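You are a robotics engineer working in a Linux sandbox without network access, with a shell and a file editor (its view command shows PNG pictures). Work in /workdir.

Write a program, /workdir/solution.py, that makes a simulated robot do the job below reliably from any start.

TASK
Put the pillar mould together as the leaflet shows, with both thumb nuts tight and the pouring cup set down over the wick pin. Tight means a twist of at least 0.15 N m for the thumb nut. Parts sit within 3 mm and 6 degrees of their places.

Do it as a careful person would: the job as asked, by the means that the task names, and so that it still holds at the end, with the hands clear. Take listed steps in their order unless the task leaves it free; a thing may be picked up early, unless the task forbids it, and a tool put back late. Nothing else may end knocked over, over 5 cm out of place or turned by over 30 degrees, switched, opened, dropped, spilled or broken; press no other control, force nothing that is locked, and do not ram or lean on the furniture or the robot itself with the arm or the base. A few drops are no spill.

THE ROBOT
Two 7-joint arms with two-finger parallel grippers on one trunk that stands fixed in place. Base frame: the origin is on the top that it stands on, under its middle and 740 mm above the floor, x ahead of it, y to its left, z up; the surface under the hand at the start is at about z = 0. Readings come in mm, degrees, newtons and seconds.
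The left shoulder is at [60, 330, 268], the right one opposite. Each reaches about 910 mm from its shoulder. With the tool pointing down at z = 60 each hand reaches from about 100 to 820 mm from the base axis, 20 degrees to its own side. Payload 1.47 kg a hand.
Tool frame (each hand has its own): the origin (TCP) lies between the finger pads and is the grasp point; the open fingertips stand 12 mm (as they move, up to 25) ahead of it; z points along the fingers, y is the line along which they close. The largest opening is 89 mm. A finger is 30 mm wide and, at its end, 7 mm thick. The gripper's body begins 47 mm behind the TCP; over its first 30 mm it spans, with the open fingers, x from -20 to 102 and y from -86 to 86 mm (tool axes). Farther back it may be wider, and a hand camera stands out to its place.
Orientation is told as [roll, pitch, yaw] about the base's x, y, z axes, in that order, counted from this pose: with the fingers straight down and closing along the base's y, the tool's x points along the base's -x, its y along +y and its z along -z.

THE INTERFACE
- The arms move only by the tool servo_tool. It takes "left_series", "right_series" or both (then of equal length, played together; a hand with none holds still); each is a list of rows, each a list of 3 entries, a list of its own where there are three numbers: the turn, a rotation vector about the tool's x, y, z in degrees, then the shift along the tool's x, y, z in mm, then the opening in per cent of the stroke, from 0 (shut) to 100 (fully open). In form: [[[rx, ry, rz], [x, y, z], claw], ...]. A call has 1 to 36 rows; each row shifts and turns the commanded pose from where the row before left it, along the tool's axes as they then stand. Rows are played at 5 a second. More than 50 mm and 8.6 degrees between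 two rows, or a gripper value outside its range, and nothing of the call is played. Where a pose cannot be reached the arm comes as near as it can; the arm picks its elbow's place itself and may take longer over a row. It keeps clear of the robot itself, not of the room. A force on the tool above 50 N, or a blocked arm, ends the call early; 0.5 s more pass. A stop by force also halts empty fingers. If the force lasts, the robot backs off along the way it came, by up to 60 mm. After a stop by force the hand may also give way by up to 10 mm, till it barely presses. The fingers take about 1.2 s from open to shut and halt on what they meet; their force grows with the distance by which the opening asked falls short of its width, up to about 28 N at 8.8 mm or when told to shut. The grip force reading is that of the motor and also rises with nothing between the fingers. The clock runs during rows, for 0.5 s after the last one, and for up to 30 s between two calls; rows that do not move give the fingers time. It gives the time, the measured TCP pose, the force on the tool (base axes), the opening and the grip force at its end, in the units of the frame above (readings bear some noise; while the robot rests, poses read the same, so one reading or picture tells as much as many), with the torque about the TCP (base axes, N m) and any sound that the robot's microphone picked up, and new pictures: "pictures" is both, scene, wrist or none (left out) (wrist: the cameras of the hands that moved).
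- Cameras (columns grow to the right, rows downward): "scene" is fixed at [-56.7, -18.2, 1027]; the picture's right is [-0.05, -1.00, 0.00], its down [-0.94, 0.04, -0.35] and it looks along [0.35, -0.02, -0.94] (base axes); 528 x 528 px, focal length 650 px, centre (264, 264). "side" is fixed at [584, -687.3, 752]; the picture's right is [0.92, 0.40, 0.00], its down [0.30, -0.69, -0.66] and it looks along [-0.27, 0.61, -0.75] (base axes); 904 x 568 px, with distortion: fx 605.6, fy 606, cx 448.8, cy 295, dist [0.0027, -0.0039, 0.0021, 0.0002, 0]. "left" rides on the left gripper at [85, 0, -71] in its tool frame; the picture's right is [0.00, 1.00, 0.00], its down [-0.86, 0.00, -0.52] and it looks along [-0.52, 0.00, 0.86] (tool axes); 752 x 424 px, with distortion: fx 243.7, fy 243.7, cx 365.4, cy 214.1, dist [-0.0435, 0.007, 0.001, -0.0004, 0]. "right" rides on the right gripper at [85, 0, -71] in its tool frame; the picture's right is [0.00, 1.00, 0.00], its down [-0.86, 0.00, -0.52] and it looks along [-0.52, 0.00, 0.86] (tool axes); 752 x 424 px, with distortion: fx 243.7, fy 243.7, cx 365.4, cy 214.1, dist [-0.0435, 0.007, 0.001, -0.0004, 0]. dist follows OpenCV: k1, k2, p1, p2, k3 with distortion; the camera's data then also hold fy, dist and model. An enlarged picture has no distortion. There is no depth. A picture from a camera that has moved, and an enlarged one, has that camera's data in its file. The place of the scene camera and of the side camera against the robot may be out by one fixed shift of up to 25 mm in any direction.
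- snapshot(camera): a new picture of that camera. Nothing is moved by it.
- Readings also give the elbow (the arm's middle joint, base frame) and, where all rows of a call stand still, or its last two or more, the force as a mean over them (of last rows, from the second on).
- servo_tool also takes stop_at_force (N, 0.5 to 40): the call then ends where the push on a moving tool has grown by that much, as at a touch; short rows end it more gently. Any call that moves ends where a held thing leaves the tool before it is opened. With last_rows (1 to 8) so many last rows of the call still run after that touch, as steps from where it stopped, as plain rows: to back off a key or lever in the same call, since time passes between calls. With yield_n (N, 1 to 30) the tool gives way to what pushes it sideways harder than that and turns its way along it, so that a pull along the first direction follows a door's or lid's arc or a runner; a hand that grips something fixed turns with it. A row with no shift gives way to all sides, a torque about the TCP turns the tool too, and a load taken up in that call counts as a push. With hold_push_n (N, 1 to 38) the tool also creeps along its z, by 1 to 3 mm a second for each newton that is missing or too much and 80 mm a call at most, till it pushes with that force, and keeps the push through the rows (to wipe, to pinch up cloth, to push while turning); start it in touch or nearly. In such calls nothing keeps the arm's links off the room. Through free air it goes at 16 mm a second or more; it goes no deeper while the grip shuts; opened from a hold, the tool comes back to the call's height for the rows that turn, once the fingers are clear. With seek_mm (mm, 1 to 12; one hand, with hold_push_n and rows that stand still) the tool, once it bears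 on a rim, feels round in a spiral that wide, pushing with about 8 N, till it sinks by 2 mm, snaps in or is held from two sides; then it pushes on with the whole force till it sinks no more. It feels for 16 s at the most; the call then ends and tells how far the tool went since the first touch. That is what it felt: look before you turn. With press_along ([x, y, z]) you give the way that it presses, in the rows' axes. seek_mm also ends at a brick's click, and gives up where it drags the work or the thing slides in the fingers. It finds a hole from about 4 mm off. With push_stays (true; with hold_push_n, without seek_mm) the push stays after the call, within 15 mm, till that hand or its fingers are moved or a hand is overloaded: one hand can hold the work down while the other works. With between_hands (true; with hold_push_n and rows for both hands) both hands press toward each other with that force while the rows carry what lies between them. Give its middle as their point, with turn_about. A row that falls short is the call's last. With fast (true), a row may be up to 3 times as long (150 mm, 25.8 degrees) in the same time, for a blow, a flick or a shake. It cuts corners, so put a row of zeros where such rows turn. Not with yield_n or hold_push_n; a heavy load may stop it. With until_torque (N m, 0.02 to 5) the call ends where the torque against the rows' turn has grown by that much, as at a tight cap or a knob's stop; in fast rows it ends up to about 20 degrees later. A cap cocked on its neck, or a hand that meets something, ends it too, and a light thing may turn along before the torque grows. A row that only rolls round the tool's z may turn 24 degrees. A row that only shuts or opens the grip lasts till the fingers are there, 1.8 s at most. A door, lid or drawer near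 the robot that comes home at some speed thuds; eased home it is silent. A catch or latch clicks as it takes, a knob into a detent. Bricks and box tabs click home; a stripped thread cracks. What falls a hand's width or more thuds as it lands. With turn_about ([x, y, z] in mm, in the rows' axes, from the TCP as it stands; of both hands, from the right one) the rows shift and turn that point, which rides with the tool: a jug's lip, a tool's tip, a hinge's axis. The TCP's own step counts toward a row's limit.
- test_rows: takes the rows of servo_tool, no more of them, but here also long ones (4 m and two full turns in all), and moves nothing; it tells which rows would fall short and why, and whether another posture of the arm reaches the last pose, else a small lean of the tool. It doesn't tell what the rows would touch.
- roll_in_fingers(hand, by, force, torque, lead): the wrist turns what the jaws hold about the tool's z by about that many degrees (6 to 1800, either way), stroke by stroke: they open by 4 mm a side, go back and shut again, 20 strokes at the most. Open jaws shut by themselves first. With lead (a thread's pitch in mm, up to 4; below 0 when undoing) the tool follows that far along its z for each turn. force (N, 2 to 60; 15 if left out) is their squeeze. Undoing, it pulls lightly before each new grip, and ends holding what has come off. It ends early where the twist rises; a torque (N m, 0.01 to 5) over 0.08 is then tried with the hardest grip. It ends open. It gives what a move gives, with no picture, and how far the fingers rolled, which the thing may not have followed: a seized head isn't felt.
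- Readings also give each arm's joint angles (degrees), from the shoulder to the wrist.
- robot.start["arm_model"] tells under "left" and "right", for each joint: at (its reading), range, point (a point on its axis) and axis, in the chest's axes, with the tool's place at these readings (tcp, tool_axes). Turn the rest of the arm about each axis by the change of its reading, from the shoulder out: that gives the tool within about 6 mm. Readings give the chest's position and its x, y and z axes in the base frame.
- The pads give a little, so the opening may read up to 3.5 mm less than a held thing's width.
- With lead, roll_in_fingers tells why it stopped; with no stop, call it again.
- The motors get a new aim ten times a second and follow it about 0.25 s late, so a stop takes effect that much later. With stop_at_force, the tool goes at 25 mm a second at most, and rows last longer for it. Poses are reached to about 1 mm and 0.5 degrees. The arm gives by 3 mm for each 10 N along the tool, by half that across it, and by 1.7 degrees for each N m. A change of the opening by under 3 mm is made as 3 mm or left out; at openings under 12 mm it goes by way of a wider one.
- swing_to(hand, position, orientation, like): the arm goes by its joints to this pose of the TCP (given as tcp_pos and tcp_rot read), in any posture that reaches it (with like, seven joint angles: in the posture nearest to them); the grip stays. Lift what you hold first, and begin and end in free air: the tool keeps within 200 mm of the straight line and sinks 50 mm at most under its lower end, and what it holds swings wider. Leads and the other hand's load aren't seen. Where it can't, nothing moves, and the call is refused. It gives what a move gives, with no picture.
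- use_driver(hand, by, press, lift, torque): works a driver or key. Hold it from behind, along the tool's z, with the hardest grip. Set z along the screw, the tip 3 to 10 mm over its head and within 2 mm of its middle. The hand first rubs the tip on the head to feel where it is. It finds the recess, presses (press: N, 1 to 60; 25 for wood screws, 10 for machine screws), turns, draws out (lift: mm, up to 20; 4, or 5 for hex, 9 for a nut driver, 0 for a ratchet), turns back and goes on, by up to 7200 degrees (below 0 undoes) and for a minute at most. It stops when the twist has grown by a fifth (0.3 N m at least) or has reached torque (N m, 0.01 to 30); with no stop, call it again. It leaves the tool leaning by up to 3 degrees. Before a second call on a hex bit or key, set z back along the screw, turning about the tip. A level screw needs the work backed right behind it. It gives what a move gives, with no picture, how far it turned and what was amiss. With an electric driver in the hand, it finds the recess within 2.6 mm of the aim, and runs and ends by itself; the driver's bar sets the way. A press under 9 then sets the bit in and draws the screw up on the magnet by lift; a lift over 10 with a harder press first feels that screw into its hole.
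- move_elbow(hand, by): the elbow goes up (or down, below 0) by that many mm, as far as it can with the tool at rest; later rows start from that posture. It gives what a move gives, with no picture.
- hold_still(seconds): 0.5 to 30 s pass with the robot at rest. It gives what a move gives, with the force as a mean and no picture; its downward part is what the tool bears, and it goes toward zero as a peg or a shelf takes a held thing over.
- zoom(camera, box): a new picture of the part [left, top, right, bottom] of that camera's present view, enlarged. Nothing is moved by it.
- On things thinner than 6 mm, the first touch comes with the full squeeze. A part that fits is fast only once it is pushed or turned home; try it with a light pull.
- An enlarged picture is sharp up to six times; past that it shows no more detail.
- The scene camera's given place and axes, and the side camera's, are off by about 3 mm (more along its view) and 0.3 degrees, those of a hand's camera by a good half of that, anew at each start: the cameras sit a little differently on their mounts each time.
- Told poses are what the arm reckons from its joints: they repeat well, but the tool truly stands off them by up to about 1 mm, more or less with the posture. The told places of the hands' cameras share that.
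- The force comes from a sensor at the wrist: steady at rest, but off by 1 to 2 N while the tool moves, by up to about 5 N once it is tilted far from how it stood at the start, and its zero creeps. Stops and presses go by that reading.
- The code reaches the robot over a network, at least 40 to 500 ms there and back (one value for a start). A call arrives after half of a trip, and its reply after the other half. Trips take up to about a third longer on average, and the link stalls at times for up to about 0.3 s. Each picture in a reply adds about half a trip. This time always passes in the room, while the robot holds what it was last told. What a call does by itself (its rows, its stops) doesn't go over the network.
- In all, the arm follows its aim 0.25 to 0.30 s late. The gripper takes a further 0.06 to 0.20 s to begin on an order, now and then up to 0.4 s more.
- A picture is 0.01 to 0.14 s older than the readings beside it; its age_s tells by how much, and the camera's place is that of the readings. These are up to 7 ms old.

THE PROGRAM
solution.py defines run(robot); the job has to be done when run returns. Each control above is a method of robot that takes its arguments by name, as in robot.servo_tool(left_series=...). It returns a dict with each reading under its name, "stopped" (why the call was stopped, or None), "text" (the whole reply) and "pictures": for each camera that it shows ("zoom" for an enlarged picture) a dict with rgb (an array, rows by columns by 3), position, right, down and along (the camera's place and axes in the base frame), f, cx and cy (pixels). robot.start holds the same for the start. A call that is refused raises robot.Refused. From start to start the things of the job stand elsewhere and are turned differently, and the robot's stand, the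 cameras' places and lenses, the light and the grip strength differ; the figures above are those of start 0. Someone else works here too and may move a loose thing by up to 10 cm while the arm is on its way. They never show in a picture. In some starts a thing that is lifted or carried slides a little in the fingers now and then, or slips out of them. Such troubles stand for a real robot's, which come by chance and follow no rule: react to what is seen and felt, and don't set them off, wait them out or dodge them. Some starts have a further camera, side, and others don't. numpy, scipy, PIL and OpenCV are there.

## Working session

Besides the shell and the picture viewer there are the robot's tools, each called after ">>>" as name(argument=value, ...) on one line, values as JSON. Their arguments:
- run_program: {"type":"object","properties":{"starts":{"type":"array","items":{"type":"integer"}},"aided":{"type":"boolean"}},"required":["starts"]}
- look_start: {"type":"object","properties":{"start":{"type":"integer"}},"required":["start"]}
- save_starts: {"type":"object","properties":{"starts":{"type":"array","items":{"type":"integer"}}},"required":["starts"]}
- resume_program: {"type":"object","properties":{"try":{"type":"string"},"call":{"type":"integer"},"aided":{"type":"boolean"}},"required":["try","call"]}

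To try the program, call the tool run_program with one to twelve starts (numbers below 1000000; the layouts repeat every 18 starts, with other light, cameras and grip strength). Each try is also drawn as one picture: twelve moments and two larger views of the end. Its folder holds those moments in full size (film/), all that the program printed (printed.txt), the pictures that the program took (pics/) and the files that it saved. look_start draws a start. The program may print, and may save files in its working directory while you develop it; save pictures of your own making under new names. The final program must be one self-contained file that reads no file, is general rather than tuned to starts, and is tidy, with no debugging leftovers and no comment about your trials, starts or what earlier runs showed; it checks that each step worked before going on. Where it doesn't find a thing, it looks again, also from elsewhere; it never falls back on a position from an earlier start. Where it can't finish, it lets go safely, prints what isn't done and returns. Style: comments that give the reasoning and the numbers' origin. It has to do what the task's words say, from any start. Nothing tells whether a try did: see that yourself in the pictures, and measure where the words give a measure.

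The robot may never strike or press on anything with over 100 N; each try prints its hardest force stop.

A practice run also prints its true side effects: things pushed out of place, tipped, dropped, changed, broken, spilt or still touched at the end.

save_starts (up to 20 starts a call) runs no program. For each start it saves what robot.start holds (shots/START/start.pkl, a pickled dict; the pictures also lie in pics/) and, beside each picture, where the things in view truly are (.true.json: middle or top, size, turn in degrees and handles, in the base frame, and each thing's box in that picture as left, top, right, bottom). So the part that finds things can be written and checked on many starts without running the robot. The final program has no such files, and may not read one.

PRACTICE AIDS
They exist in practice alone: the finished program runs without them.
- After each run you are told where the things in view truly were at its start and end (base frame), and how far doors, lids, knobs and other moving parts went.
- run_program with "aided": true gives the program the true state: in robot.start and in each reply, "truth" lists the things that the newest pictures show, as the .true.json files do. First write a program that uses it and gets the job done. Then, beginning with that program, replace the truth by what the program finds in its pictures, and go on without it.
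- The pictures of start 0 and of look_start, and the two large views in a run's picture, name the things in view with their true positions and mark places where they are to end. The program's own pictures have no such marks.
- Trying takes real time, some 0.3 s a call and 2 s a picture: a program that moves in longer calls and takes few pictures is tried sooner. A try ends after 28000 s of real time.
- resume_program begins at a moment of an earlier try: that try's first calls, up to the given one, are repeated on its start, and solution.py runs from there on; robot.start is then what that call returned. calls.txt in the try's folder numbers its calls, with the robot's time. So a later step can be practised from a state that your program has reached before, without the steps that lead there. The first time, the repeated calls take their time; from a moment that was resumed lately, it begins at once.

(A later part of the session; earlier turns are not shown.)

```bash
cd /workdir && cat dbg.py; cat t5.py; ls runs | tail -20
```

```text
# ======== development hooks (not part of the final program) ========
import time as _time, pickle as _pickle, traceback as _tb, sys as _sys
from PIL import Image as _Image
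np.set_printoptions(precision=2, suppress=True, linewidth=200)
_N = {"call": 0, "fit": 0}
_SAVE = []
_LOG = []
_print = print
def print(*a):
    _LOG.append(" ".join(map(str, a))); _print(*a)
def _log(*a): _LOG.append(" ".join(map(str, a)))
def _v(a, n=1): return "(" + ",".join(f"{x:.{n}f}" for x in a) + ")"
def _desc(p):
    return f"{p.shape.name} {_v(p.middle, 2)} yaw {heading(p.pose[:3,0]):.2f} tilt {p.tilt:.2f}"
def _who():
    f = _sys._getframe(2); names = []
    while f and len(names) < 2:
        if not f.f_code.co_name.startswith(("_", "<", "play", "run", "refit")): names.append(f.f_code.co_name)
        f = f.f_back
    return "<".join(names)
class _Spy:
    def __init__(s, robot): s.r = robot; s.start = robot.start; s.Refused = robot.Refused
    def __getattr__(s, name):
        def call(**kw):
            r = getattr(s.r, name)(**kw); _N["call"] += 1
            if name in ("zoom", "snapshot"):
                return r
            if name == "test_rows":
                _log(f"#{_N['call']} test_rows {r['text'][:300]}"); return r
            for n in ("left", "right"):
                if kw.get("hand") == n or n + "_series" in kw:
                    opt = {k: v for k, v in kw.items() if k not in ("hand", "like", "position", "orientation") and "series" not in k}
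                    extra = [l for l in r["text"].split("\n") if not l.startswith(("left_", "right_", "t:", "chest", "left joints", "right joints", "stopped"))]
                    _log(f"#{_N['call']} t{r['t']:.0f} {_who()} {n[0].upper()} {_v(r[n+'_tcp_pos'])} {_v(r[n+'_tcp_rot'])} F{_v(r[n+'_ft_force'])} Tz{r[n+'_torque'][2]} w{r[n+'_width']}"
                          + (f" q{[round(v) for v in r[n+'_joint angles']]}" if name == "swing_to" else "") + "".join(f" {k[:4]}={v}" for k, v in opt.items())
                          + ((" TOUCH" if "as much as was asked" in r["stopped"] else f" STOP {r['stopped'].split('):')[-1][:60]}") if r["stopped"] else "") + (f" {extra}" if extra else ""))
            return r
        return call
_fit = fit
def fit(part, views, spread, reach, others=(), frame=None, calibrate=None):
    fix0 = [v.camera.fix.copy() for v in views]
    out, share = _fit(part, views, spread, reach, others, frame, calibrate)
    who = _who()
    if "pose_by_colour" not in who:
        _N["fit"] += 1
        d = inverse(frame if frame is not None else shift(part.middle))
        m = d @ out.pose @ inverse(part.pose) @ inverse(d)
        _log(f"   fit{_N['fit']} {who} {_desc(out)} share {share:.2f} moved {_v(place(m))} {_v(rotation_vector(m))}"
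              + (f" fix {place(calibrate.fix)} {rotation_vector(calibrate.fix)}" if calibrate else ""))
        _SAVE.append(dict(n=_N["fit"], who=who, shape=part.shape.name, pose=part.pose, out=out.pose, share=share, spread=spread, reach=reach, frame=frame,
                          others=[(o.shape.name, o.pose) for o in others], views=[(v._id, f, v.camera.fix.copy()) for v, f in zip(views, fix0)]))
    return out, share
_pbc = pose_by_colour
def pose_by_colour(shape, views, xy, support, others=()):
    out, score = _pbc(shape, views, xy, support, others)
    _N["fit"] += 1
    _log(f"   fit{_N['fit']} by_colour {np.array(xy)} {_desc(out)} score {score:.2f}")
    _SAVE.append(dict(n=_N["fit"], who="colour", shape=shape.name, pose=out.pose, out=out.pose, share=score, xy=xy,
                      others=[(o.shape.name, o.pose) for o in others], views=[(v._id, v.camera.fix.copy(), v.camera.fix.copy()) for v in views]))
    return out, score
_VIEWS = []
_vinit = View.__init__
def _view_init(self, picture, camera, tool=None, width=None, gain=None):
    _vinit(self, picture, camera, tool, width, gain)
    self._id = len(_VIEWS)
    pic = dict(picture); pic["rgb"] = cv2.imencode(".png", np.ascontiguousarray(picture["rgb"]))[1]
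    _VIEWS.append((pic, camera.name, tool, width, self.gain, _N["call"]))
View.__init__ = _view_init
_run = run
def run(robot):
    t = _time.process_time()
    try:
        _run(_Spy(robot))
    except Exception:
        _log(_tb.format_exc()); print("CRASH", _tb.format_exc().strip().split("\n")[-1])
    print("cpu", round(_time.process_time() - t), "pictures", len(_VIEWS), "calls", _N["call"])
    open("log.txt", "w").write("\n".join(_LOG) + "\n")
    _pickle.dump((_VIEWS, _SAVE), open("fits.pkl", "wb"))
from vt import *
class Fake:
    def __init__(s,n): s.start=dev.start(n)
def world(n):
    job=Job(Fake(n)); b=job.bench; T=dev.truth(n)
    for t in T:
        if t['name']=='mould base': b.set_base(Part(BASE,shift(*t['centre'][:2],9)@turn(Z,t['yaw']))); b.props=[Part(STAND,b.site@shift(-150,50,0))]
    seen=[]
    for t in T:
        sh=SH.get(t['name'])
        if sh is None or sh is BASE: continue
        p=resting(sh,turn(Z,t['yaw']+(180 if sh is HALF and 0 else 0))@turn(X,t['tilt']),t['centre'],t['foot_top_z'][0] if t['tilt']!=55 else 0)
        b.loose.append(p)
    return job
def gdesc(h,tool): return f"{h.name[0]} at {place(tool).round()} lean {angle_between(tool[:3,2],-Z):.0f} x{heading(tool[:3,0]):.0f}"
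if __name__=='__main__':
  for n in map(int,sys.argv[1:]):
    job=world(n); b=job.bench; print('start',n,place(b.base.pose))
    for step in STEPS:
        t=time.process_time()
        for k in range(4):
            parts=[p for p in b.loose if p.shape is step.shape]
            c,h,g,seat,p=job.plan(step,parts)
            if h: break
            p=min(parts,key=lambda p:p.tilt); plan=Planner(b,p).staging(job.hands,p)
            if not plan: print('   NO STAGING',desc(p)); break
            h2,g2,pose=plan
            print(f"   stage {desc(p)}: w{g2.width} c{g2.cost:.1f} {gdesc(h2,p.pose@g2.pose)} -> {gdesc(h2,pose@g2.pose)} tilt {Part(p.shape,pose).tilt:.0f} cpu {time.process_time()-t:.1f}")
            p.pose=resting(p.shape,shift(-place(pose))@pose,Part(p.shape,pose).middle,9).pose
        if not h: print('   FAIL',step.name); b.loose.remove(p); b.fitted[step]=job.free_seats(step)[0]; continue
        if c>12 or time.process_time()-t>3: print(f"  {step.name} cost {c:.1f} gc {g.cost} {gdesc(h,p.pose@g.pose)} -> {gdesc(h,b.base.pose@seat@g.pose)} cpu {time.process_time()-t:.1f}")
        b.loose.remove(p); b.fitted[step]=seat if step.shape is not NUT else shift(0,0,-6.5)@seat
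007_start0
008_start0
009_start0
010_start1
010_start4
011_start1
011_start4
012_start4
013_start1
013_start4
014_start1
014_start4
015_start10
015_start2
015_start3
015_start5
015_start6
015_start7
015_start8
015_start9
```

```bash
cd /workdir && for s in 2 5 6 7 8 9 10; do echo "== $s"; cat runs/015_start$s/printed.txt | cut -c1-160 | head -20; done; ls runs/015_start2
```

```text
== 2
Setback while trying to fit the top plate: the top plate has slipped out of the fingers.
Setback while trying to fit the top plate: the top plate is not on its seat.
Setback while trying to fit the top plate: the top plate has slipped out of the fingers.
Setback while trying to fit the top plate: the right hand was stopped: stopped in row 1 (right hand): the held thing left the tool; the commanded pose is now th
Setback while trying to tighten the first thumb nut: the first thumb nut has not come down tight on the plate.
Setback while trying to tighten the first thumb nut: the first thumb nut has not come down tight on the plate.
Setback while trying to fit the pouring cup: the pouring cup has slipped out of the fingers.
Setback while trying to fit the pouring cup: no hand gets at the pouring cup.
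Setback while trying to fit the pouring cup: no hand gets at the pouring cup.
Setback while trying to fit the pouring cup: no hand gets at the pouring cup.
Setback while trying to fit the pouring cup: no hand gets at the pouring cup.
Setback while trying to fit the pouring cup: no hand gets at the pouring cup.
Setback while trying to fit the pouring cup: no hand gets at the pouring cup.
Setback while trying to fit the pouring cup: no hand gets at the pouring cup.
Setback while trying to fit the pouring cup: no hand gets at the pouring cup.
Giving up: too many setbacks. Not done: fit the pouring cup.
cpu 61 pictures 225 calls 694
== 5
Setback while trying to fit the second thumb nut: the fingers did not close on the thumb nut.
The mould is put together, both nuts are tight and the cup is on.
cpu 44 pictures 114 calls 440
== 6
Setback while trying to fit the second mould half: the mould half has slipped out of the fingers.
Setback while trying to fit the second thumb nut: the thumb nut is not where it was.
Setback while trying to fit the second thumb nut: the thumb nut has slipped out of the fingers.
The mould is put together, both nuts are tight and the cup is on.
cpu 42 pictures 134 calls 469
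== 7
Setback while trying to fit the second thumb nut: the thumb nut is not where it was.
Setback while trying to fit the second thumb nut: no hand gets at the thumb nut.
The mould is put together, both nuts are tight and the cup is on.
cpu 39 pictures 124 calls 465
== 8
Setback while trying to fit the clamp collar: the clamp collar has slipped out of the fingers.
Setback while trying to fit the clamp collar: the right arm has no posture for a pose.
Setback while trying to fit the clamp collar: the clamp collar is not to be found.
Setback while trying to fit the clamp collar: the right arm has no posture for a pose.
Setback while trying to fit the clamp collar: the clamp collar is not to be found.
Setback while trying to fit the clamp collar: the right arm has no posture for a pose.
Setback while trying to fit the clamp collar: the clamp collar is not to be found.
Setback while trying to fit the clamp collar: the right arm has no posture for a pose.
Setback while trying to fit the clamp collar: the clamp collar is not to be found.
Giving up: too many setbacks. Not done: fit the clamp collar, fit the top plate, fit the first thumb nut, tighten the first thumb nut, fit the second thumb nut,
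Setback while withdrawing: the left arm was stopped: stopped (left hand): the held thing left the tool; the commanded pose is now the measured one.
cpu 22 pictures 48 calls 169
== 9
Setback while trying to fit the top plate: the top plate has slipped out of the fingers.
Setback while trying to fit the top plate: the right arm was stopped: stopped (right hand): the held thing left the tool; the commanded pose is now the measured
Setback while trying to fit the top plate: no hand gets at the top plate.
Setback while trying to fit the top plate: no hand gets at the top plate.
Setback while trying to fit the top plate: no hand gets at the top plate.
Setback while trying to fit the top plate: no hand gets at the top plate.
Setback while trying to fit the top plate: no hand gets at the top plate.
Setback while trying to fit the top plate: no hand gets at the top plate.
Setback while trying to fit the top plate: no hand gets at the top plate.
Giving up: too many setbacks. Not done: fit the top plate, fit the first thumb nut, tighten the first thumb nut, fit the second thumb nut, tighten the second th
cpu 42 pictures 154 calls 399
== 10
Setback while trying to fit the clamp collar: the clamp collar has slipped out of the fingers.
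Setback while trying to fit the clamp collar: the right arm has no posture for a pose.
Setback while trying to fit the clamp collar: the clamp collar is not to be found.
Setback while trying to fit the clamp collar: the right arm has no posture for a pose.
Setback while trying to fit the clamp collar: the clamp collar is not to be found.
Setback while trying to fit the clamp collar: the right arm has no posture for a pose.
Setback while trying to fit the clamp collar: the clamp collar is not to be found.
Setback while trying to fit the clamp collar: the right arm has no posture for a pose.
Setback while trying to fit the clamp collar: the clamp collar is not to be found.
Giving up: too many setbacks. Not done: fit the clamp collar, fit the top plate, fit the first thumb nut, tighten the first thumb nut, fit the second thumb nut,
cpu 22 pictures 51 calls 191
calls.txt
film
film.png
fits.pkl
log.txt
pics
printed.txt
solution.py
```

```bash
cd /workdir && for s in 15_2 15_6 15_8 15_9 15_10 14_1; do echo "== $s"; ./L $s . 170 | grep -B3 -E "slipped out" | grep -v "^--" | cut -c1-170; done
```

```text
== 15_2
#221 t351 set_opening<pick R (352.6,-140.5,41.8) (0.0,-0.1,90.1) F(0.3,0.1,0.5) Tz0.0 w46.0
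#222 t353 feel<pick R (352.6,-139.6,71.6) (0.0,-0.2,90.1) F(0.0,-0.1,-0.4) Tz-0.02 w46.0 stop=15
#223 t354 move<rise R (352.2,-140.0,193.5) (0.0,-0.2,90.1) F(0.0,0.1,-0.2) Tz-0.01 w46.0
Setback while trying to fit the top plate: the top plate has slipped out of the fingers.
#303 t462 feel<pick R (204.5,118.7,32.8) (0.1,0.0,-76.8) F(0.4,0.2,0.4) Tz0.0 w64.0 stop=4
#304 t464 set_opening<pick R (204.1,118.3,33.3) (0.2,0.1,-76.8) F(0.1,0.0,0.7) Tz-0.01 w46.0
#305 t466 feel<pick R (204.0,118.7,64.1) (0.1,0.1,-76.8) F(0.0,0.0,-0.1) Tz0.0 w40.0 stop=15
Setback while trying to fit the top plate: the top plate has slipped out of the fingers.
#634 t1949 set_opening<pick L (384.1,308.3,42.7) (-0.1,0.1,30.0) F(0.6,0.9,0.3) Tz0.0 w44.4
#635 t1951 feel<pick L (384.2,308.1,72.6) (-0.1,0.1,30.0) F(0.6,1.0,0.2) Tz0.0 w44.4 stop=15
#636 t1953 move<rise L (384.0,308.1,201.2) (-0.1,0.1,30.0) F(0.7,1.0,0.2) Tz-0.01 w44.4
Setback while trying to fit the pouring cup: the pouring cup has slipped out of the fingers.
== 15_6
#130 t186 set_opening<pick R (246.5,160.4,90.8) (0.1,-0.3,-139.0) F(-0.5,-0.9,3.1) Tz-0.02 w46.1
#131 t188 feel<pick R (246.8,159.8,119.9) (0.0,-0.3,-139.0) F(0.3,-0.2,-0.4) Tz-0.01 w46.1 stop=15
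#132 t190 move<rise R (246.3,159.2,249.4) (0.0,-0.1,-139.0) F(0.1,-0.4,-1.0) Tz-0.01 w46.1
Setback while trying to fit the second mould half: the mould half has slipped out of the fingers.
#347 t613 set_opening<pick R (487.9,-46.8,36.5) (-0.1,-0.1,-60.0) F(0.1,-0.4,0.9) Tz-0.02 w25.7
#348 t615 feel<pick R (487.7,-46.9,66.2) (-0.1,-0.1,-60.1) F(0.0,-0.2,0.6) Tz-0.03 w25.7 stop=15
#349 t616 move<rise R (487.4,-47.2,194.4) (-0.1,-0.1,-60.0) F(0.1,0.0,0.6) Tz-0.03 w0.0 STOP  the held thing left the tool; the commanded pose is now the
Setback while trying to fit the second thumb nut: the thumb nut has slipped out of the fingers.
== 15_8
#164 t235 set_opening<pick L (247.5,-219.8,39.1) (0.1,-0.2,89.8) F(0.0,-0.1,0.8) Tz0.01 w56.1
#165 t236 feel<pick L (247.3,-219.5,69.0) (0.1,-0.2,89.8) F(-0.3,-0.2,-0.1) Tz-0.01 w56.1 stop=15
#166 t238 move<rise L (247.2,-219.6,193.0) (0.1,-0.2,89.8) F(-0.2,0.0,0.3) Tz-0.01 w51.3
Setback while trying to fit the clamp collar: the clamp collar has slipped out of the fingers.
== 15_9
#239 t312 set_opening<pick R (403.1,-190.2,41.6) (0.0,0.1,-90.2) F(0.0,-0.2,0.4) Tz0.0 w46.1
#240 t314 feel<pick R (403.1,-190.4,71.4) (0.0,0.1,-90.2) F(-0.1,-0.2,-0.3) Tz-0.01 w46.1 stop=15
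#241 t315 move<rise R (402.7,-190.4,193.3) (0.0,0.1,-90.2) F(0.0,0.0,-0.1) Tz0.0 w36.7
Setback while trying to fit the top plate: the top plate has slipped out of the fingers.
== 15_10
#186 t283 set_opening<pick L (299.0,-222.0,40.6) (0.2,0.0,90.1) F(0.2,-0.2,-0.4) Tz0.01 w56.1
#187 t285 feel<pick L (298.9,-222.1,70.3) (0.2,0.0,90.1) F(0.3,-0.2,-1.3) Tz0.0 w56.1 stop=15
#188 t287 move<rise L (299.1,-221.4,192.4) (-0.1,0.3,90.1) F(0.3,0.0,-0.7) Tz0.01 w12.1 STOP  the held thing left the tool; the commanded pose is now the
Setback while trying to fit the clamp collar: the clamp collar has slipped out of the fingers.
== 14_1
```

```bash
cd /workdir && ./L 15_2 . 170 | grep -n "Setback" | cut -c1-120; ./L 15_2 . 175 | awk '/tighten/{f=1} f' | head -60
```

```text
147:Setback while trying to fit the top plate: the top plate has slipped out of the fingers.
176:Setback while trying to fit the top plate: the top plate is not on its seat.
195:Setback while trying to fit the top plate: the top plate has slipped out of the fingers.
197:Setback while trying to fit the top plate: the right hand was stopped: stopped in row 1 (right hand): the held thing
317:Setback while trying to tighten the first thumb nut: the first thumb nut has not come down tight on the plate.
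408:Setback while trying to tighten the first thumb nut: the first thumb nut has not come down tight on the plate.
431:Setback while trying to fit the pouring cup: the pouring cup has slipped out of the fingers.
436:Setback while trying to fit the pouring cup: no hand gets at the pouring cup.
439:Setback while trying to fit the pouring cup: no hand gets at the pouring cup.
442:Setback while trying to fit the pouring cup: no hand gets at the pouring cup.
445:Setback while trying to fit the pouring cup: no hand gets at the pouring cup.
448:Setback while trying to fit the pouring cup: no hand gets at the pouring cup.
451:Setback while trying to fit the pouring cup: no hand gets at the pouring cup.
454:Setback while trying to fit the pouring cup: no hand gets at the pouring cup.
457:Setback while trying to fit the pouring cup: no hand gets at the pouring cup.
#442 t654 set_opening<tighten R (313.4,24.6,191.8) (0.0,0.2,0.1) F(0.2,0.1,0.2) Tz0.0 w37.6
   fit119 sight_base<tighten mould base (312.90,80.13,69.50) yaw -89.69 tilt 0.02 share 0.96 moved (0.0,0.1,-0.0) (-0.0,-0.0,0.0)
#445 t657 move<tighten R (313.4,24.6,191.8) (0.0,0.2,0.1) F(0.3,0.0,0.2) Tz0.01 w37.6
#446 t659 feel<tighten R (313.4,23.8,148.9) (-0.1,0.2,0.1) F(0.2,0.0,0.1) Tz0.0 w37.6 stop=6
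#447 t726 roll<tighten R (313.1,23.6,145.6) (0.7,0.4,79.9) F(0.2,0.1,0.1) Tz0.01 w38.8 by=1800 torq=0.25 lead=1.0 ['fingers rolled: 1180.0', 'strokes: 7']
   fit120 sight_base<tighten mould base (312.82,79.72,69.50) yaw -89.83 tilt 0.02 share 0.97 moved (-0.1,-0.4,-0.0) (0.0,-0.0,-0.1)
#450 t728 move<tighten R (313.0,23.9,145.6) (-0.1,-0.1,79.9) F(0.3,0.1,0.0) Tz0.0 w38.8
#451 t729 feel<tighten R (313.0,23.8,145.5) (0.0,-0.1,79.9) F(0.3,0.1,0.1) Tz0.0 w38.8 stop=6
#452 t791 roll<tighten R (312.6,23.6,142.0) (-0.7,0.4,79.4) F(0.2,0.1,0.1) Tz0.01 w38.8 by=1800 torq=0.25 lead=1.0 ['fingers rolled: 900.0', 'strokes: 6']
   fit121 sight_base<tighten mould base (312.72,79.69,69.50) yaw -89.90 tilt 0.02 share 0.98 moved (-0.1,-0.0,-0.0) (-0.0,-0.0,-0.1)
#455 t793 move<tighten R (313.6,23.2,143.1) (0.4,-0.1,79.5) F(0.0,0.2,0.1) Tz0.01 w38.8
#456 t794 feel<tighten R (313.3,23.0,144.5) (0.4,-0.1,79.5) F(0.1,0.0,0.2) Tz0.01 w38.8 stop=6
#457 t861 roll<tighten R (314.0,24.2,142.9) (0.1,-0.4,79.9) F(0.0,0.0,0.3) Tz0.01 w39.6 by=1800 torq=0.25 lead=1.0 ['fingers rolled: 550.0', 'strokes: 7']
   fit122 sight_base<tighten mould base (312.87,79.84,69.50) yaw -89.98 tilt 0.02 share 0.96 moved (0.2,0.1,-0.0) (-0.0,-0.0,-0.1)
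#460 t863 move<tighten R (312.5,23.8,143.1) (-0.2,0.2,79.9) F(0.1,0.0,0.3) Tz0.01 w39.6
#461 t864 feel<tighten R (312.7,23.9,144.1) (-0.2,0.2,79.9) F(0.1,0.1,-0.1) Tz0.01 w39.6 stop=6
#462 t935 roll<tighten R (312.5,23.3,140.5) (0.0,0.1,79.9) F(-0.1,0.1,0.2) Tz0.0 w38.4 by=1800 torq=0.25 lead=1.0 ['fingers rolled: 900.0', 'strokes: 6']
   fit123 sight_base<tighten mould base (312.69,79.58,69.50) yaw -90.11 tilt 0.02 share 0.95 moved (-0.2,-0.3,-0.0) (0.0,-0.0,-0.1)
#465 t937 move<tighten R (312.5,23.3,140.5) (0.0,0.1,79.9) F(0.0,-0.1,0.1) Tz0.0 w38.4
#466 t938 feel<tighten R (312.5,23.5,144.8) (-0.1,0.0,80.0) F(-0.1,-0.1,0.1) Tz0.01 w38.4 stop=6
#467 t1004 roll<tighten R (313.2,23.6,143.4) (0.1,-0.1,80.0) F(0.2,0.1,0.3) Tz0.0 w38.4 by=1800 torq=0.25 lead=1.0 ['fingers rolled: 721.0', 'strokes: 6']
#468 t1006 move<rise R (312.4,23.7,192.9) (0.1,-0.2,80.0) F(0.2,-0.1,0.1) Tz0.0 w38.4
   fit124 sight_base<inspect mould base (312.48,79.67,69.50) yaw -90.22 tilt 0.02 share 0.95 moved (-0.2,0.1,-0.0) (-0.0,0.0,-0.1)
   fit125 inspect<tighten thumb nut (312.10,23.13,123.00) yaw -90.22 tilt 0.72 share 0.95 moved (-0.2,-0.6,1.0) (-0.5,-0.5,0.0)
Setback while trying to tighten the first thumb nut: the first thumb nut has not come down tight on the plate.
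#474 t1015 set_opening<look_out R (400.0,-220.2,330.1) (0.0,0.3,179.9) F(-0.1,0.2,0.0) Tz0.0 w88.8
   fit126 find_base<recover mould base (312.17,79.72,69.90) yaw -90.22 tilt 0.12 share 0.88 moved (-0.3,0.0,0.4) (-0.1,-0.0,-0.0)
   fit127 recognise<survey pouring cup (384.58,307.62,24.35) yaw -0.03 tilt 0.17 share 0.99 moved (-0.1,-0.2,-0.1) (-0.1,-0.1,-0.0)
   fit128 recognise<survey thumb nut (356.11,-237.55,19.57) yaw 0.03 tilt 0.07 share 0.83 moved (-0.2,0.0,0.1) (0.0,0.1,-0.0)
   fit129 recognise<survey thumb nut (356.36,-237.47,20.41) yaw 0.03 tilt 0.51 share 0.83 moved (0.0,0.1,0.9) (0.5,0.1,0.0)
#487 test_rows every row is in reach
#488 t1029 set_opening<tighten L (311.9,23.7,192.3) (0.3,0.0,-0.1) F(0.1,1.0,0.4) Tz0.0 w37.2
   fit130 sight_base<tighten mould base (313.01,79.85,69.50) yaw -90.38 tilt 0.00 share 0.94 moved (0.8,0.1,-0.0) (0.0,-0.0,-0.2)
#491 t1032 move<tighten L (311.9,23.7,192.3) (0.3,0.0,-0.1) F(0.2,1.0,0.4) Tz0.01 w37.2
#492 t1034 feel<tighten L (312.7,23.5,144.8) (0.3,0.0,-0.1) F(0.1,1.3,0.3) Tz0.01 w37.2 stop=6
#493 t1097 roll<tighten L (312.6,23.9,143.7) (-0.1,0.5,17.1) F(0.1,0.8,0.5) Tz0.0 w39.2 by=1800 torq=0.25 lead=1.0 ['fingers rolled: 523.0', 'strokes: 6']
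   fit131 sight_base<tighten mould base (312.97,79.70,69.50) yaw -90.54 tilt 0.00 share 0.92 moved (-0.0,-0.2,0.0) (-0.0,0.0,-0.2)
#496 t1100 move<tighten L (312.8,23.8,144.6) (0.3,0.1,17.1) F(0.0,1.0,0.2) Tz-0.01 w39.2
#497 t1101 feel<tighten L (312.8,23.9,144.5) (0.3,0.1,17.1) F(0.1,1.0,0.3) Tz-0.02 w39.2 stop=6
#498 t1170 roll<tighten L (313.1,23.5,142.9) (-0.1,0.6,-21.9) F(0.1,1.3,0.2) Tz-0.01 w39.6 by=1800 torq=0.25 lead=1.0 ['fingers rolled: 940.0', 'strokes: 6']
   fit132 sight_base<tighten mould base (312.94,79.78,69.50) yaw -90.71 tilt 0.00 share 0.88 moved (-0.0,0.1,-0.0) (-0.0,-0.0,-0.2)
#501 t1173 move<tighten L (312.1,24.1,142.4) (0.2,-0.4,-21.8) F(0.1,1.0,0.1) Tz0.0 w39.6
#502 t1174 feel<tighten L (312.0,23.7,143.8) (0.1,-0.4,-21.9) F(0.1,1.3,0.4) Tz0.0 w39.6 stop=6
#503 t1212 roll<tighten L (311.9,23.4,143.6) (-0.2,-0.2,76.6) F(-0.1,1.3,0.4) Tz0.0 w38.8 by=1800 torq=0.25 lead=1.0 STOP the twist at the wrist rose to the torque asked for [
#504 t1213 move<rise L (311.3,23.3,192.8) (-0.3,-0.2,76.6) F(0.2,1.0,0.4) Tz-0.01 w38.8
   fit133 sight_base<inspect mould base (312.70,79.41,69.50) yaw -90.74 tilt 0.00 share 0.95 moved (-0.2,-0.4,0.0) (-0.0,-0.0,-0.0)
   fit134 inspect<tighten thumb nut (311.79,23.12,122.19) yaw -90.74 tilt 0.87 share 0.94 moved (-0.2,-0.3,0.2) (-0.2,-0.8,-0.0)
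   fit135 confirm<pick thumb nut (355.66,-236.72,19.29) yaw 0.03 tilt 0.08 share 0.95 moved (-0.4,0.8,-0.3) (-0.0,0.1,0.0)
#513 test_rows every row is in reach
#515 t1232 feel<pick R (355.8,-237.3,62.3) (0.0,0.0,-60.0) F(0.3,0.4,0.4) Tz0.0 w43.2 stop=4
   fit136 confirm<pick thumb nut (355.05,-237.69,16.10) yaw 0.02 tilt 0.15 share 0.93 moved (-0.6,-1.0,-3.2) (-0.1,0.1,-0.0)
#518 t1234 move<pick R (355.0,-238.2,59.5) (0.0,0.0,-60.0) F(0.1,0.3,0.4) Tz0.0 w43.2
#519 t1236 feel<pick R (355.2,-237.9,36.5) (0.0,0.0,-60.0) F(0.2,0.2,0.4) Tz0.01 w43.2 stop=4
#520 t1238 set_opening<pick R (355.1,-237.9,36.4) (0.0,0.0,-60.0) F(0.0,0.1,0.4) Tz0.01 w25.6
#521 t1240 feel<pick R (355.4,-237.9,66.9) (0.0,0.0,-60.0) F(0.2,0.2,-0.2) Tz0.0 w25.6 stop=15
#522 t1241 move<rise R (354.9,-238.0,195.7) (0.0,0.0,-60.0) F(0.1,0.3,-0.3) Tz0.01 w25.6
#524 test_rows every row is in reach
   fit137 sight_load<insert thumb nut (313.27,135.12,175.75) yaw 29.30 tilt 0.72 share 0.96 moved (0.7,0.0,-0.8) (0.0,0.8,-0.0)
   fit138 sight_base<insert mould base (312.70,79.53,69.50) yaw -90.59 tilt 0.01 share 0.96 moved (0.0,0.1,0.0) (-0.0,0.0,0.2)
#528 t1246 move<lower R (313.9,134.7,195.1) (0.0,-0.5,-30.7) F(0.1,0.1,-0.1) Tz0.0 w25.6
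```

```bash
cd /workdir && ./L 15_2 . 175 | sed -n '385,436p' | grep -v sight_base; grep -E "roll" runs/015_start2/calls.txt | head -3; for s in 3 5 6 7; do ./L 15_$s "roll<" 260 | awk '{print $1,$2,$4,$5,$(NF-3),$(NF-2),$NF}' ; echo; done
```

```text
#570 t1444 move<tighten R (312.2,24.1,192.6) (0.0,-0.2,-0.6) F(0.3,0.4,0.4) Tz0.02 w38.8
#571 t1447 feel<tighten R (312.8,23.6,144.3) (-0.1,-0.1,-0.7) F(0.3,0.6,0.2) Tz0.01 w38.8 stop=6
#572 t1509 roll<tighten R (312.0,23.0,140.1) (-0.1,-0.1,80.2) F(0.1,0.3,0.5) Tz0.01 w39.6 by=1800 torq=0.25 lead=1.0 ['fingers rolled: 1000.0', 'strokes: 6']
#575 t1512 move<tighten R (312.0,23.0,140.1) (-0.1,-0.1,80.2) F(0.1,0.2,0.5) Tz0.01 w39.6
#576 t1513 feel<tighten R (312.1,23.2,144.6) (-0.1,-0.1,80.2) F(0.0,0.3,0.4) Tz0.01 w39.6 stop=6
#577 t1588 roll<tighten R (311.8,23.0,140.6) (0.1,0.0,103.4) F(0.1,0.3,0.5) Tz0.01 w38.8 by=1800 torq=0.25 lead=1.0 STOP it turns too hard, or the strokes slip, at about 0.21 
#580 t1590 move<tighten R (311.8,23.0,140.6) (0.1,0.0,103.4) F(0.0,0.3,0.4) Tz0.01 w38.8
#581 t1591 feel<tighten R (312.6,23.9,145.1) (0.0,-0.1,103.4) F(0.0,0.2,0.4) Tz0.0 w38.8 stop=6
#582 t1664 roll<tighten R (311.8,23.0,142.8) (0.0,-0.2,84.2) F(0.0,0.5,0.5) Tz0.0 w39.6 by=1800 torq=0.25 lead=1.0 ['fingers rolled: 920.0', 'strokes: 6']
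#585 t1666 move<tighten R (311.8,23.0,142.8) (0.0,-0.2,84.2) F(0.0,0.5,0.6) Tz0.0 w39.6
#586 t1667 feel<tighten R (311.7,23.2,144.0) (0.0,-0.2,84.2) F(-0.1,0.5,0.5) Tz0.0 w39.6 stop=6
#587 t1734 roll<tighten R (311.2,24.0,140.7) (-0.1,0.0,-31.7) F(0.1,0.4,0.6) Tz0.01 w38.8 by=1800 torq=0.25 lead=1.0 ['fingers rolled: 477.0', 'strokes: 7']
#590 t1736 move<tighten R (311.2,23.9,140.7) (-0.1,0.0,-31.7) F(0.1,0.5,0.7) Tz0.01 w38.8
#591 t1737 feel<tighten R (311.3,24.1,144.9) (-0.1,0.0,-31.7) F(0.1,0.6,0.4) Tz0.0 w38.8 stop=6
#592 t1818 roll<tighten R (311.3,23.6,141.2) (0.0,-0.2,157.1) F(0.1,0.3,0.6) Tz0.01 w39.6 by=1800 torq=0.25 lead=1.0 ['fingers rolled: 710.0', 'strokes: 10']
#593 t1819 move<rise R (310.5,23.2,192.3) (0.0,-0.2,157.1) F(0.0,0.5,0.3) Tz0.01 w39.2
   fit154 inspect<tighten thumb nut (311.80,23.40,122.83) yaw -91.57 tilt 0.92 share 0.93 moved (0.6,-0.3,0.8) (-0.8,-0.4,0.0)
Setback while trying to tighten the first thumb nut: the first thumb nut has not come down tight on the plate.
#599 t1827 set_opening<look_out R (400.3,-220.2,330.1) (0.0,0.0,180.0) F(0.1,0.8,0.7) Tz0.01 w88.4
#601 t1831 set_opening<look_out L (399.7,220.3,329.9) (0.0,-0.2,-179.9) F(0.5,0.7,0.4) Tz-0.01 w88.8
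   fit155 find_base<recover mould base (312.55,79.09,70.12) yaw -91.56 tilt 0.11 share 0.88 moved (-0.2,-0.5,0.6) (-0.1,-0.0,0.0)
   fit156 recognise<survey pouring cup (384.66,307.66,24.64) yaw -0.03 tilt 0.15 share 0.98 moved (0.1,0.0,0.3) (-0.1,-0.1,0.0)
#612 test_rows every row is in reach
#613 t1843 set_opening<tighten L (311.3,23.1,192.1) (0.1,-0.1,-1.3) F(0.6,0.8,0.6) Tz-0.02 w37.2
#616 t1845 move<tighten L (311.3,23.1,192.0) (0.1,-0.1,-1.3) F(0.6,0.9,0.6) Tz-0.02 w37.2
#617 t1848 feel<tighten L (311.1,23.6,144.4) (0.2,0.0,-1.3) F(0.8,0.8,0.6) Tz0.0 w37.2 stop=6
#618 t1921 roll<tighten L (311.9,23.3,141.0) (0.2,0.4,144.2) F(0.6,0.7,0.3) Tz-0.02 w38.8 by=1800 torq=0.25 lead=1.0 STOP the twist at the wrist rose to the torque asked for [
#619 t1922 move<rise L (311.9,23.0,192.6) (0.2,0.5,144.2) F(0.6,0.9,0.2) Tz-0.01 w38.8
   fit159 inspect<tighten thumb nut (312.39,22.85,123.00) yaw -92.00 tilt 1.24 share 0.92 moved (0.7,-0.4,1.0) (-0.2,-1.2,-0.0)
   fit160 confirm<pick pouring cup (384.01,308.03,24.53) yaw -0.03 tilt 0.07 share 0.99 moved (-0.6,0.4,-0.1) (-0.0,0.0,-0.0)
#627 test_rows every row is in reach
#629 t1943 feel<pick L (383.5,308.4,75.8) (-0.1,0.1,30.0) F(0.7,0.8,0.6) Tz0.0 w63.6 stop=4
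   fit161 confirm<pick pouring cup (384.10,307.95,24.54) yaw -0.01 tilt 0.13 share 0.99 moved (0.1,-0.1,0.0) (-0.1,0.1,0.0)
#632 t1945 move<pick L (383.8,308.4,76.1) (-0.1,0.1,30.0) F(0.6,0.8,0.5) Tz0.0 w63.6
#633 t1947 feel<pick L (384.2,308.1,42.8) (-0.1,0.1,30.0) F(0.6,0.8,0.3) Tz-0.01 w63.6 stop=4
#634 t1949 set_opening<pick L (384.1,308.3,42.7) (-0.1,0.1,30.0) F(0.6,0.9,0.3) Tz0.0 w44.4
#635 t1951 feel<pick L (384.2,308.1,72.6) (-0.1,0.1,30.0) F(0.6,1.0,0.2) Tz0.0 w44.4 stop=15
#636 t1953 move<rise L (384.0,308.1,201.2) (-0.1,0.1,30.0) F(0.7,1.0,0.2) Tz-0.01 w44.4
Setback while trying to fit the pouring cup: the pouring cup has slipped out of the fingers.
#642 t1967 set_opening<look_out L (399.7,219.5,329.7) (0.0,0.1,-179.9) F(0.5,1.0,0.4) Tz-0.01 w88.8
   fit162 find_base<recover mould base (312.69,79.18,70.13) yaw -91.68 tilt 0.10 share 0.95 moved (-1.0,-0.0,0.6) (-0.1,-0.0,0.3)
   fit163 by_colour [360.38 272.31] thumb nut (371.80,276.64,20.94) yaw 113.40 tilt 90.02 score 0.55
   fit164 by_colour [360.38 272.31] pouring cup (364.93,271.90,27.66) yaw -59.77 tilt 56.72 score 0.91
Setback while trying to fit the pouring cup: no hand gets at the pouring cup.
447 725.5 s roll_in_fingers
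452 790.9 s roll_in_fingers
457 860.6 s roll_in_fingers
#293 t455 R (362.3,24.0,146.3) rolled: 1030.0', 7']
#298 t519 R (361.6,23.3,144.6) rolled: 900.0', 6']
#303 t566 R (362.2,23.9,143.3) rolled: 258.0', 5']
#349 t681 R (362.4,135.4,145.5) rolled: 1060.0', 7']
#354 t746 R (362.7,135.9,143.4) rolled: 900.0', 6']
#359 t784 R (362.3,135.7,143.9) rolled: 218.0', 4']
#371 t867 R (361.5,23.2,140.6) rolled: 493.0', 10']

#284 t446 R (363.5,23.7,146.2) rolled: 1150.0', 7']
#289 t510 R (363.5,23.6,143.0) rolled: 900.0', 6']
#294 t538 R (362.8,24.0,144.3) rolled: 140.0', 3']
#373 t692 L (363.6,135.3,145.6) rolled: 1210.0', 7']
#378 t757 L (362.9,135.7,143.2) rolled: 880.0', 6']
#383 t821 L (363.2,136.9,143.6) rolled: 419.0', 7']
#388 t850 L (363.6,135.8,141.3) rolled: 123.0', 4']
#400 t933 L (362.6,23.3,141.1) rolled: 782.0', 8']

#304 t471 R (363.2,-176.0,144.9) rolled: 1160.0', 7']
#309 t536 R (362.1,-176.3,142.2) rolled: 900.0', 6']
#314 t564 R (362.7,-175.6,144.7) rolled: 132.0', 3']
#406 t748 R (363.2,-64.0,145.7) rolled: 1130.0', 7']
#411 t813 R (363.0,-64.0,142.0) rolled: 910.0', 6']
#416 t851 R (363.5,-64.3,144.9) rolled: 143.0', 4']
#428 t876 R (362.8,-175.5,143.8) rolled: 1.0', 2']

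#263 t404 R (363.1,-126.7,144.7) rolled: 1030.0', 7']
#268 t468 R (363.2,-126.3,142.6) rolled: 900.0', 6']
#273 t506 R (362.6,-126.4,143.5) rolled: 244.0', 4']
#375 t696 R (363.8,-14.2,145.2) rolled: 1000.0', 7']
#380 t760 R (363.3,-14.3,143.5) rolled: 900.0', 6']
#385 t798 R (363.5,-14.3,143.5) rolled: 291.0', 4']
#397 t822 R (363.1,-126.3,144.0) rolled: 21.0', 2']
```

```bash
cd /workdir && ./L 15_5 . 175 | grep -B12 -A12 "Setback" | cut -c1-175; echo; ./L 15_7 . 175 | grep -B4 -A14 "is not where" | cut -c1-175
```

```text
   fit128 confirm<pick thumb nut (442.23,160.90,16.49) yaw -0.06 tilt 0.18 share 0.86 moved (0.1,0.7,0.5) (-0.2,-0.0,-0.1)
   fit129 confirm<pick thumb nut (442.44,160.02,16.79) yaw 179.95 tilt 179.95 share 0.72 moved (0.2,-0.9,0.3) (-0.0,-0.0,0.0)
   fit130 confirm<pick thumb nut (442.65,158.14,14.23) yaw -179.44 tilt 161.20 share 0.74 moved (0.4,-2.8,-2.3) (-18.3,-3.4,0.1)
#304 test_rows every row is in reach
#306 t558 feel<pick L (442.1,161.3,59.6) (-0.1,0.0,-150.2) F(0.1,-0.2,-0.3) Tz0.0 w43.6 stop=4
   fit131 confirm<pick thumb nut (442.25,160.83,16.33) yaw -0.15 tilt 0.16 share 0.70 moved (0.0,-0.1,-0.2) (-0.2,-0.1,-0.1)
   fit132 confirm<pick thumb nut (442.34,160.59,15.83) yaw -0.05 tilt 1.46 share 0.70 moved (0.1,-0.3,-0.7) (-0.7,-1.1,0.0)
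   fit133 confirm<pick thumb nut (442.44,160.01,16.93) yaw 179.86 tilt 179.94 share 0.63 moved (0.2,-0.8,0.6) (-0.0,-0.0,0.0)
   fit134 confirm<pick thumb nut (442.40,159.27,17.78) yaw -179.61 tilt 160.84 share 0.61 moved (0.2,-1.6,1.5) (-18.8,-3.0,0.0)
#309 t560 move<pick L (442.3,161.2,59.9) (0.0,0.1,-150.2) F(0.2,-0.2,-0.4) Tz0.0 w43.6
#310 t562 feel<pick L (442.5,161.2,36.4) (-0.1,0.0,-150.2) F(0.1,-0.1,-0.2) Tz0.0 w43.6 stop=4
#311 t563 set_opening<pick L (442.5,161.3,36.3) (0.0,0.1,-150.2) F(0.2,-0.1,-0.2) Tz0.0 w0.0
Setback while trying to fit the second thumb nut: the fingers did not close on the thumb nut.
#315 t570 move<rise L (441.3,161.2,192.2) (0.0,0.1,-150.2) F(0.0,0.0,-0.7) Tz-0.01 w43.6
#317 t574 set_opening<look_out R (399.9,-220.0,330.0) (0.1,0.0,180.0) F(-0.2,0.3,0.1) Tz0.0 w88.8
#319 t577 set_opening<look_out L (400.4,220.1,330.1) (0.0,0.0,180.0) F(0.1,-0.4,-0.5) Tz0.0 w88.8
   fit135 find_base<recover mould base (363.28,79.31,69.67) yaw -90.02 tilt 0.19 share 0.96 moved (0.1,0.2,0.2) (-0.1,0.1,0.0)
   fit136 recognise<survey pouring cup (513.83,358.41,24.31) yaw 0.02 tilt 0.17 share 0.98 moved (0.1,-0.2,-0.2) (-0.2,0.1,0.0)
   fit137 recognise<survey thumb nut (442.32,161.35,16.33) yaw -0.15 tilt 0.02 share 0.24 moved (0.1,0.5,-0.0) (0.0,0.0,0.0)
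   fit138 recognise<survey thumb nut (442.86,161.74,21.61) yaw -0.16 tilt 4.33 share 0.29 moved (0.6,0.9,5.3) (0.6,-4.3,0.0)
   fit139 recognise<survey thumb nut (442.25,160.83,16.33) yaw -0.15 tilt 0.00 share 0.00 moved (0.0,0.0,0.0) (-0.0,0.0,0.0)
   fit140 recognise<survey thumb nut (442.25,160.83,16.33) yaw -0.15 tilt 0.16 share 0.00 moved (0.0,0.0,0.0) (-0.0,-0.0,-0.0)
   fit141 by_colour [470.8  114.98] thumb nut (468.52,116.37,16.56) yaw 0.02 tilt 0.05 score 0.64
   fit142 by_colour [470.8  114.98] pouring cup (476.09,130.27,31.96) yaw -104.76 tilt 89.95 score 0.27
   fit143 confirm<pick thumb nut (469.53,115.85,17.50) yaw 0.02 tilt 0.08 share 0.87 moved (1.0,-0.5,0.9) (0.1,0.0,-0.0)

   fit76 confirm<pick thumb nut (409.16,-398.56,23.45) yaw -13.41 tilt 90.01 share 0.58 moved (-1.6,0.9,1.1) (0.0,-0.0,3.3)
   fit77 confirm<pick thumb nut (412.40,-403.29,14.10) yaw -7.49 tilt 140.18 share 0.61 moved (1.7,-3.8,-8.2) (29.0,-12.5,10.5)
   fit78 confirm<pick thumb nut (409.15,-400.81,23.66) yaw 166.11 tilt 89.95 share 0.49 moved (-0.0,-2.3,0.2) (0.0,-0.0,-0.5)
   fit79 confirm<pick thumb nut (410.19,-403.08,18.52) yaw 167.36 tilt 71.30 share 0.50 moved (1.0,-4.5,-4.9) (18.2,-4.4,0.7)
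Setback while trying to fit the second thumb nut: the thumb nut is not where it was.
#283 t522 set_opening<look_out R (399.6,-219.5,329.9) (0.0,0.1,180.0) F(-0.1,-0.5,0.0) Tz0.0 w88.8
#285 t526 set_opening<look_out L (399.9,220.1,329.9) (0.1,-0.1,-180.0) F(-0.5,-0.4,-0.4) Tz-0.02 w88.4
   fit80 find_base<recover mould base (362.35,-69.47,69.02) yaw -90.15 tilt 0.08 share 0.94 moved (-0.6,0.8,-0.5) (0.0,0.0,-0.0)
   fit81 recognise<survey pouring cup (367.74,150.54,24.56) yaw 0.01 tilt 0.09 share 0.98 moved (0.3,-0.1,-0.0) (0.1,-0.0,0.0)
   fit82 by_colour [ 409.97 -401.99] thumb nut (411.08,-401.36,21.27) yaw -151.68 tilt 40.54 score 0.71
   fit83 by_colour [ 409.97 -401.99] pouring cup (424.22,-396.86,24.30) yaw 0.00 tilt 0.07 score 0.30
   fit84 confirm<pick thumb nut (410.68,-400.23,9.44) yaw -150.22 tilt 10.99 share 0.65 moved (-0.4,1.1,-11.8) (27.0,12.2,1.1)
   fit85 confirm<pick thumb nut (410.49,-400.05,8.14) yaw 29.70 tilt 179.94 share 0.60 moved (-0.2,0.2,-1.3) (-0.0,0.0,-0.0)
   fit86 confirm<pick thumb nut (410.54,-400.26,13.85) yaw 29.17 tilt 161.25 share 0.67 moved (-0.1,-0.0,4.4) (27.4,1.9,2.3)
Setback while trying to fit the second thumb nut: no hand gets at the thumb nut.
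   fit87 find_base<recover mould base (362.83,-69.53,69.03) yaw -90.18 tilt 0.05 share 0.94 moved (0.5,-0.1,-0.5) (0.0,0.0,-0.0)
   fit88 recognise<survey pouring cup (367.56,150.33,24.70) yaw 0.01 tilt 0.08 share 0.98 moved (-0.2,-0.2,0.1) (0.1,-0.0,0.0)
   fit89 recognise<survey thumb nut (409.22,-404.48,11.93) yaw -150.32 tilt 0.14 share 0.82 moved (-1.5,-4.3,2.5) (-0.1,0.1,-0.0)
   fit90 recognise<survey thumb nut (409.99,-401.93,17.23) yaw -150.41 tilt 1.87 share 0.90 moved (-0.7,-1.7,7.8) (9.2,7.9,-0.3)
```

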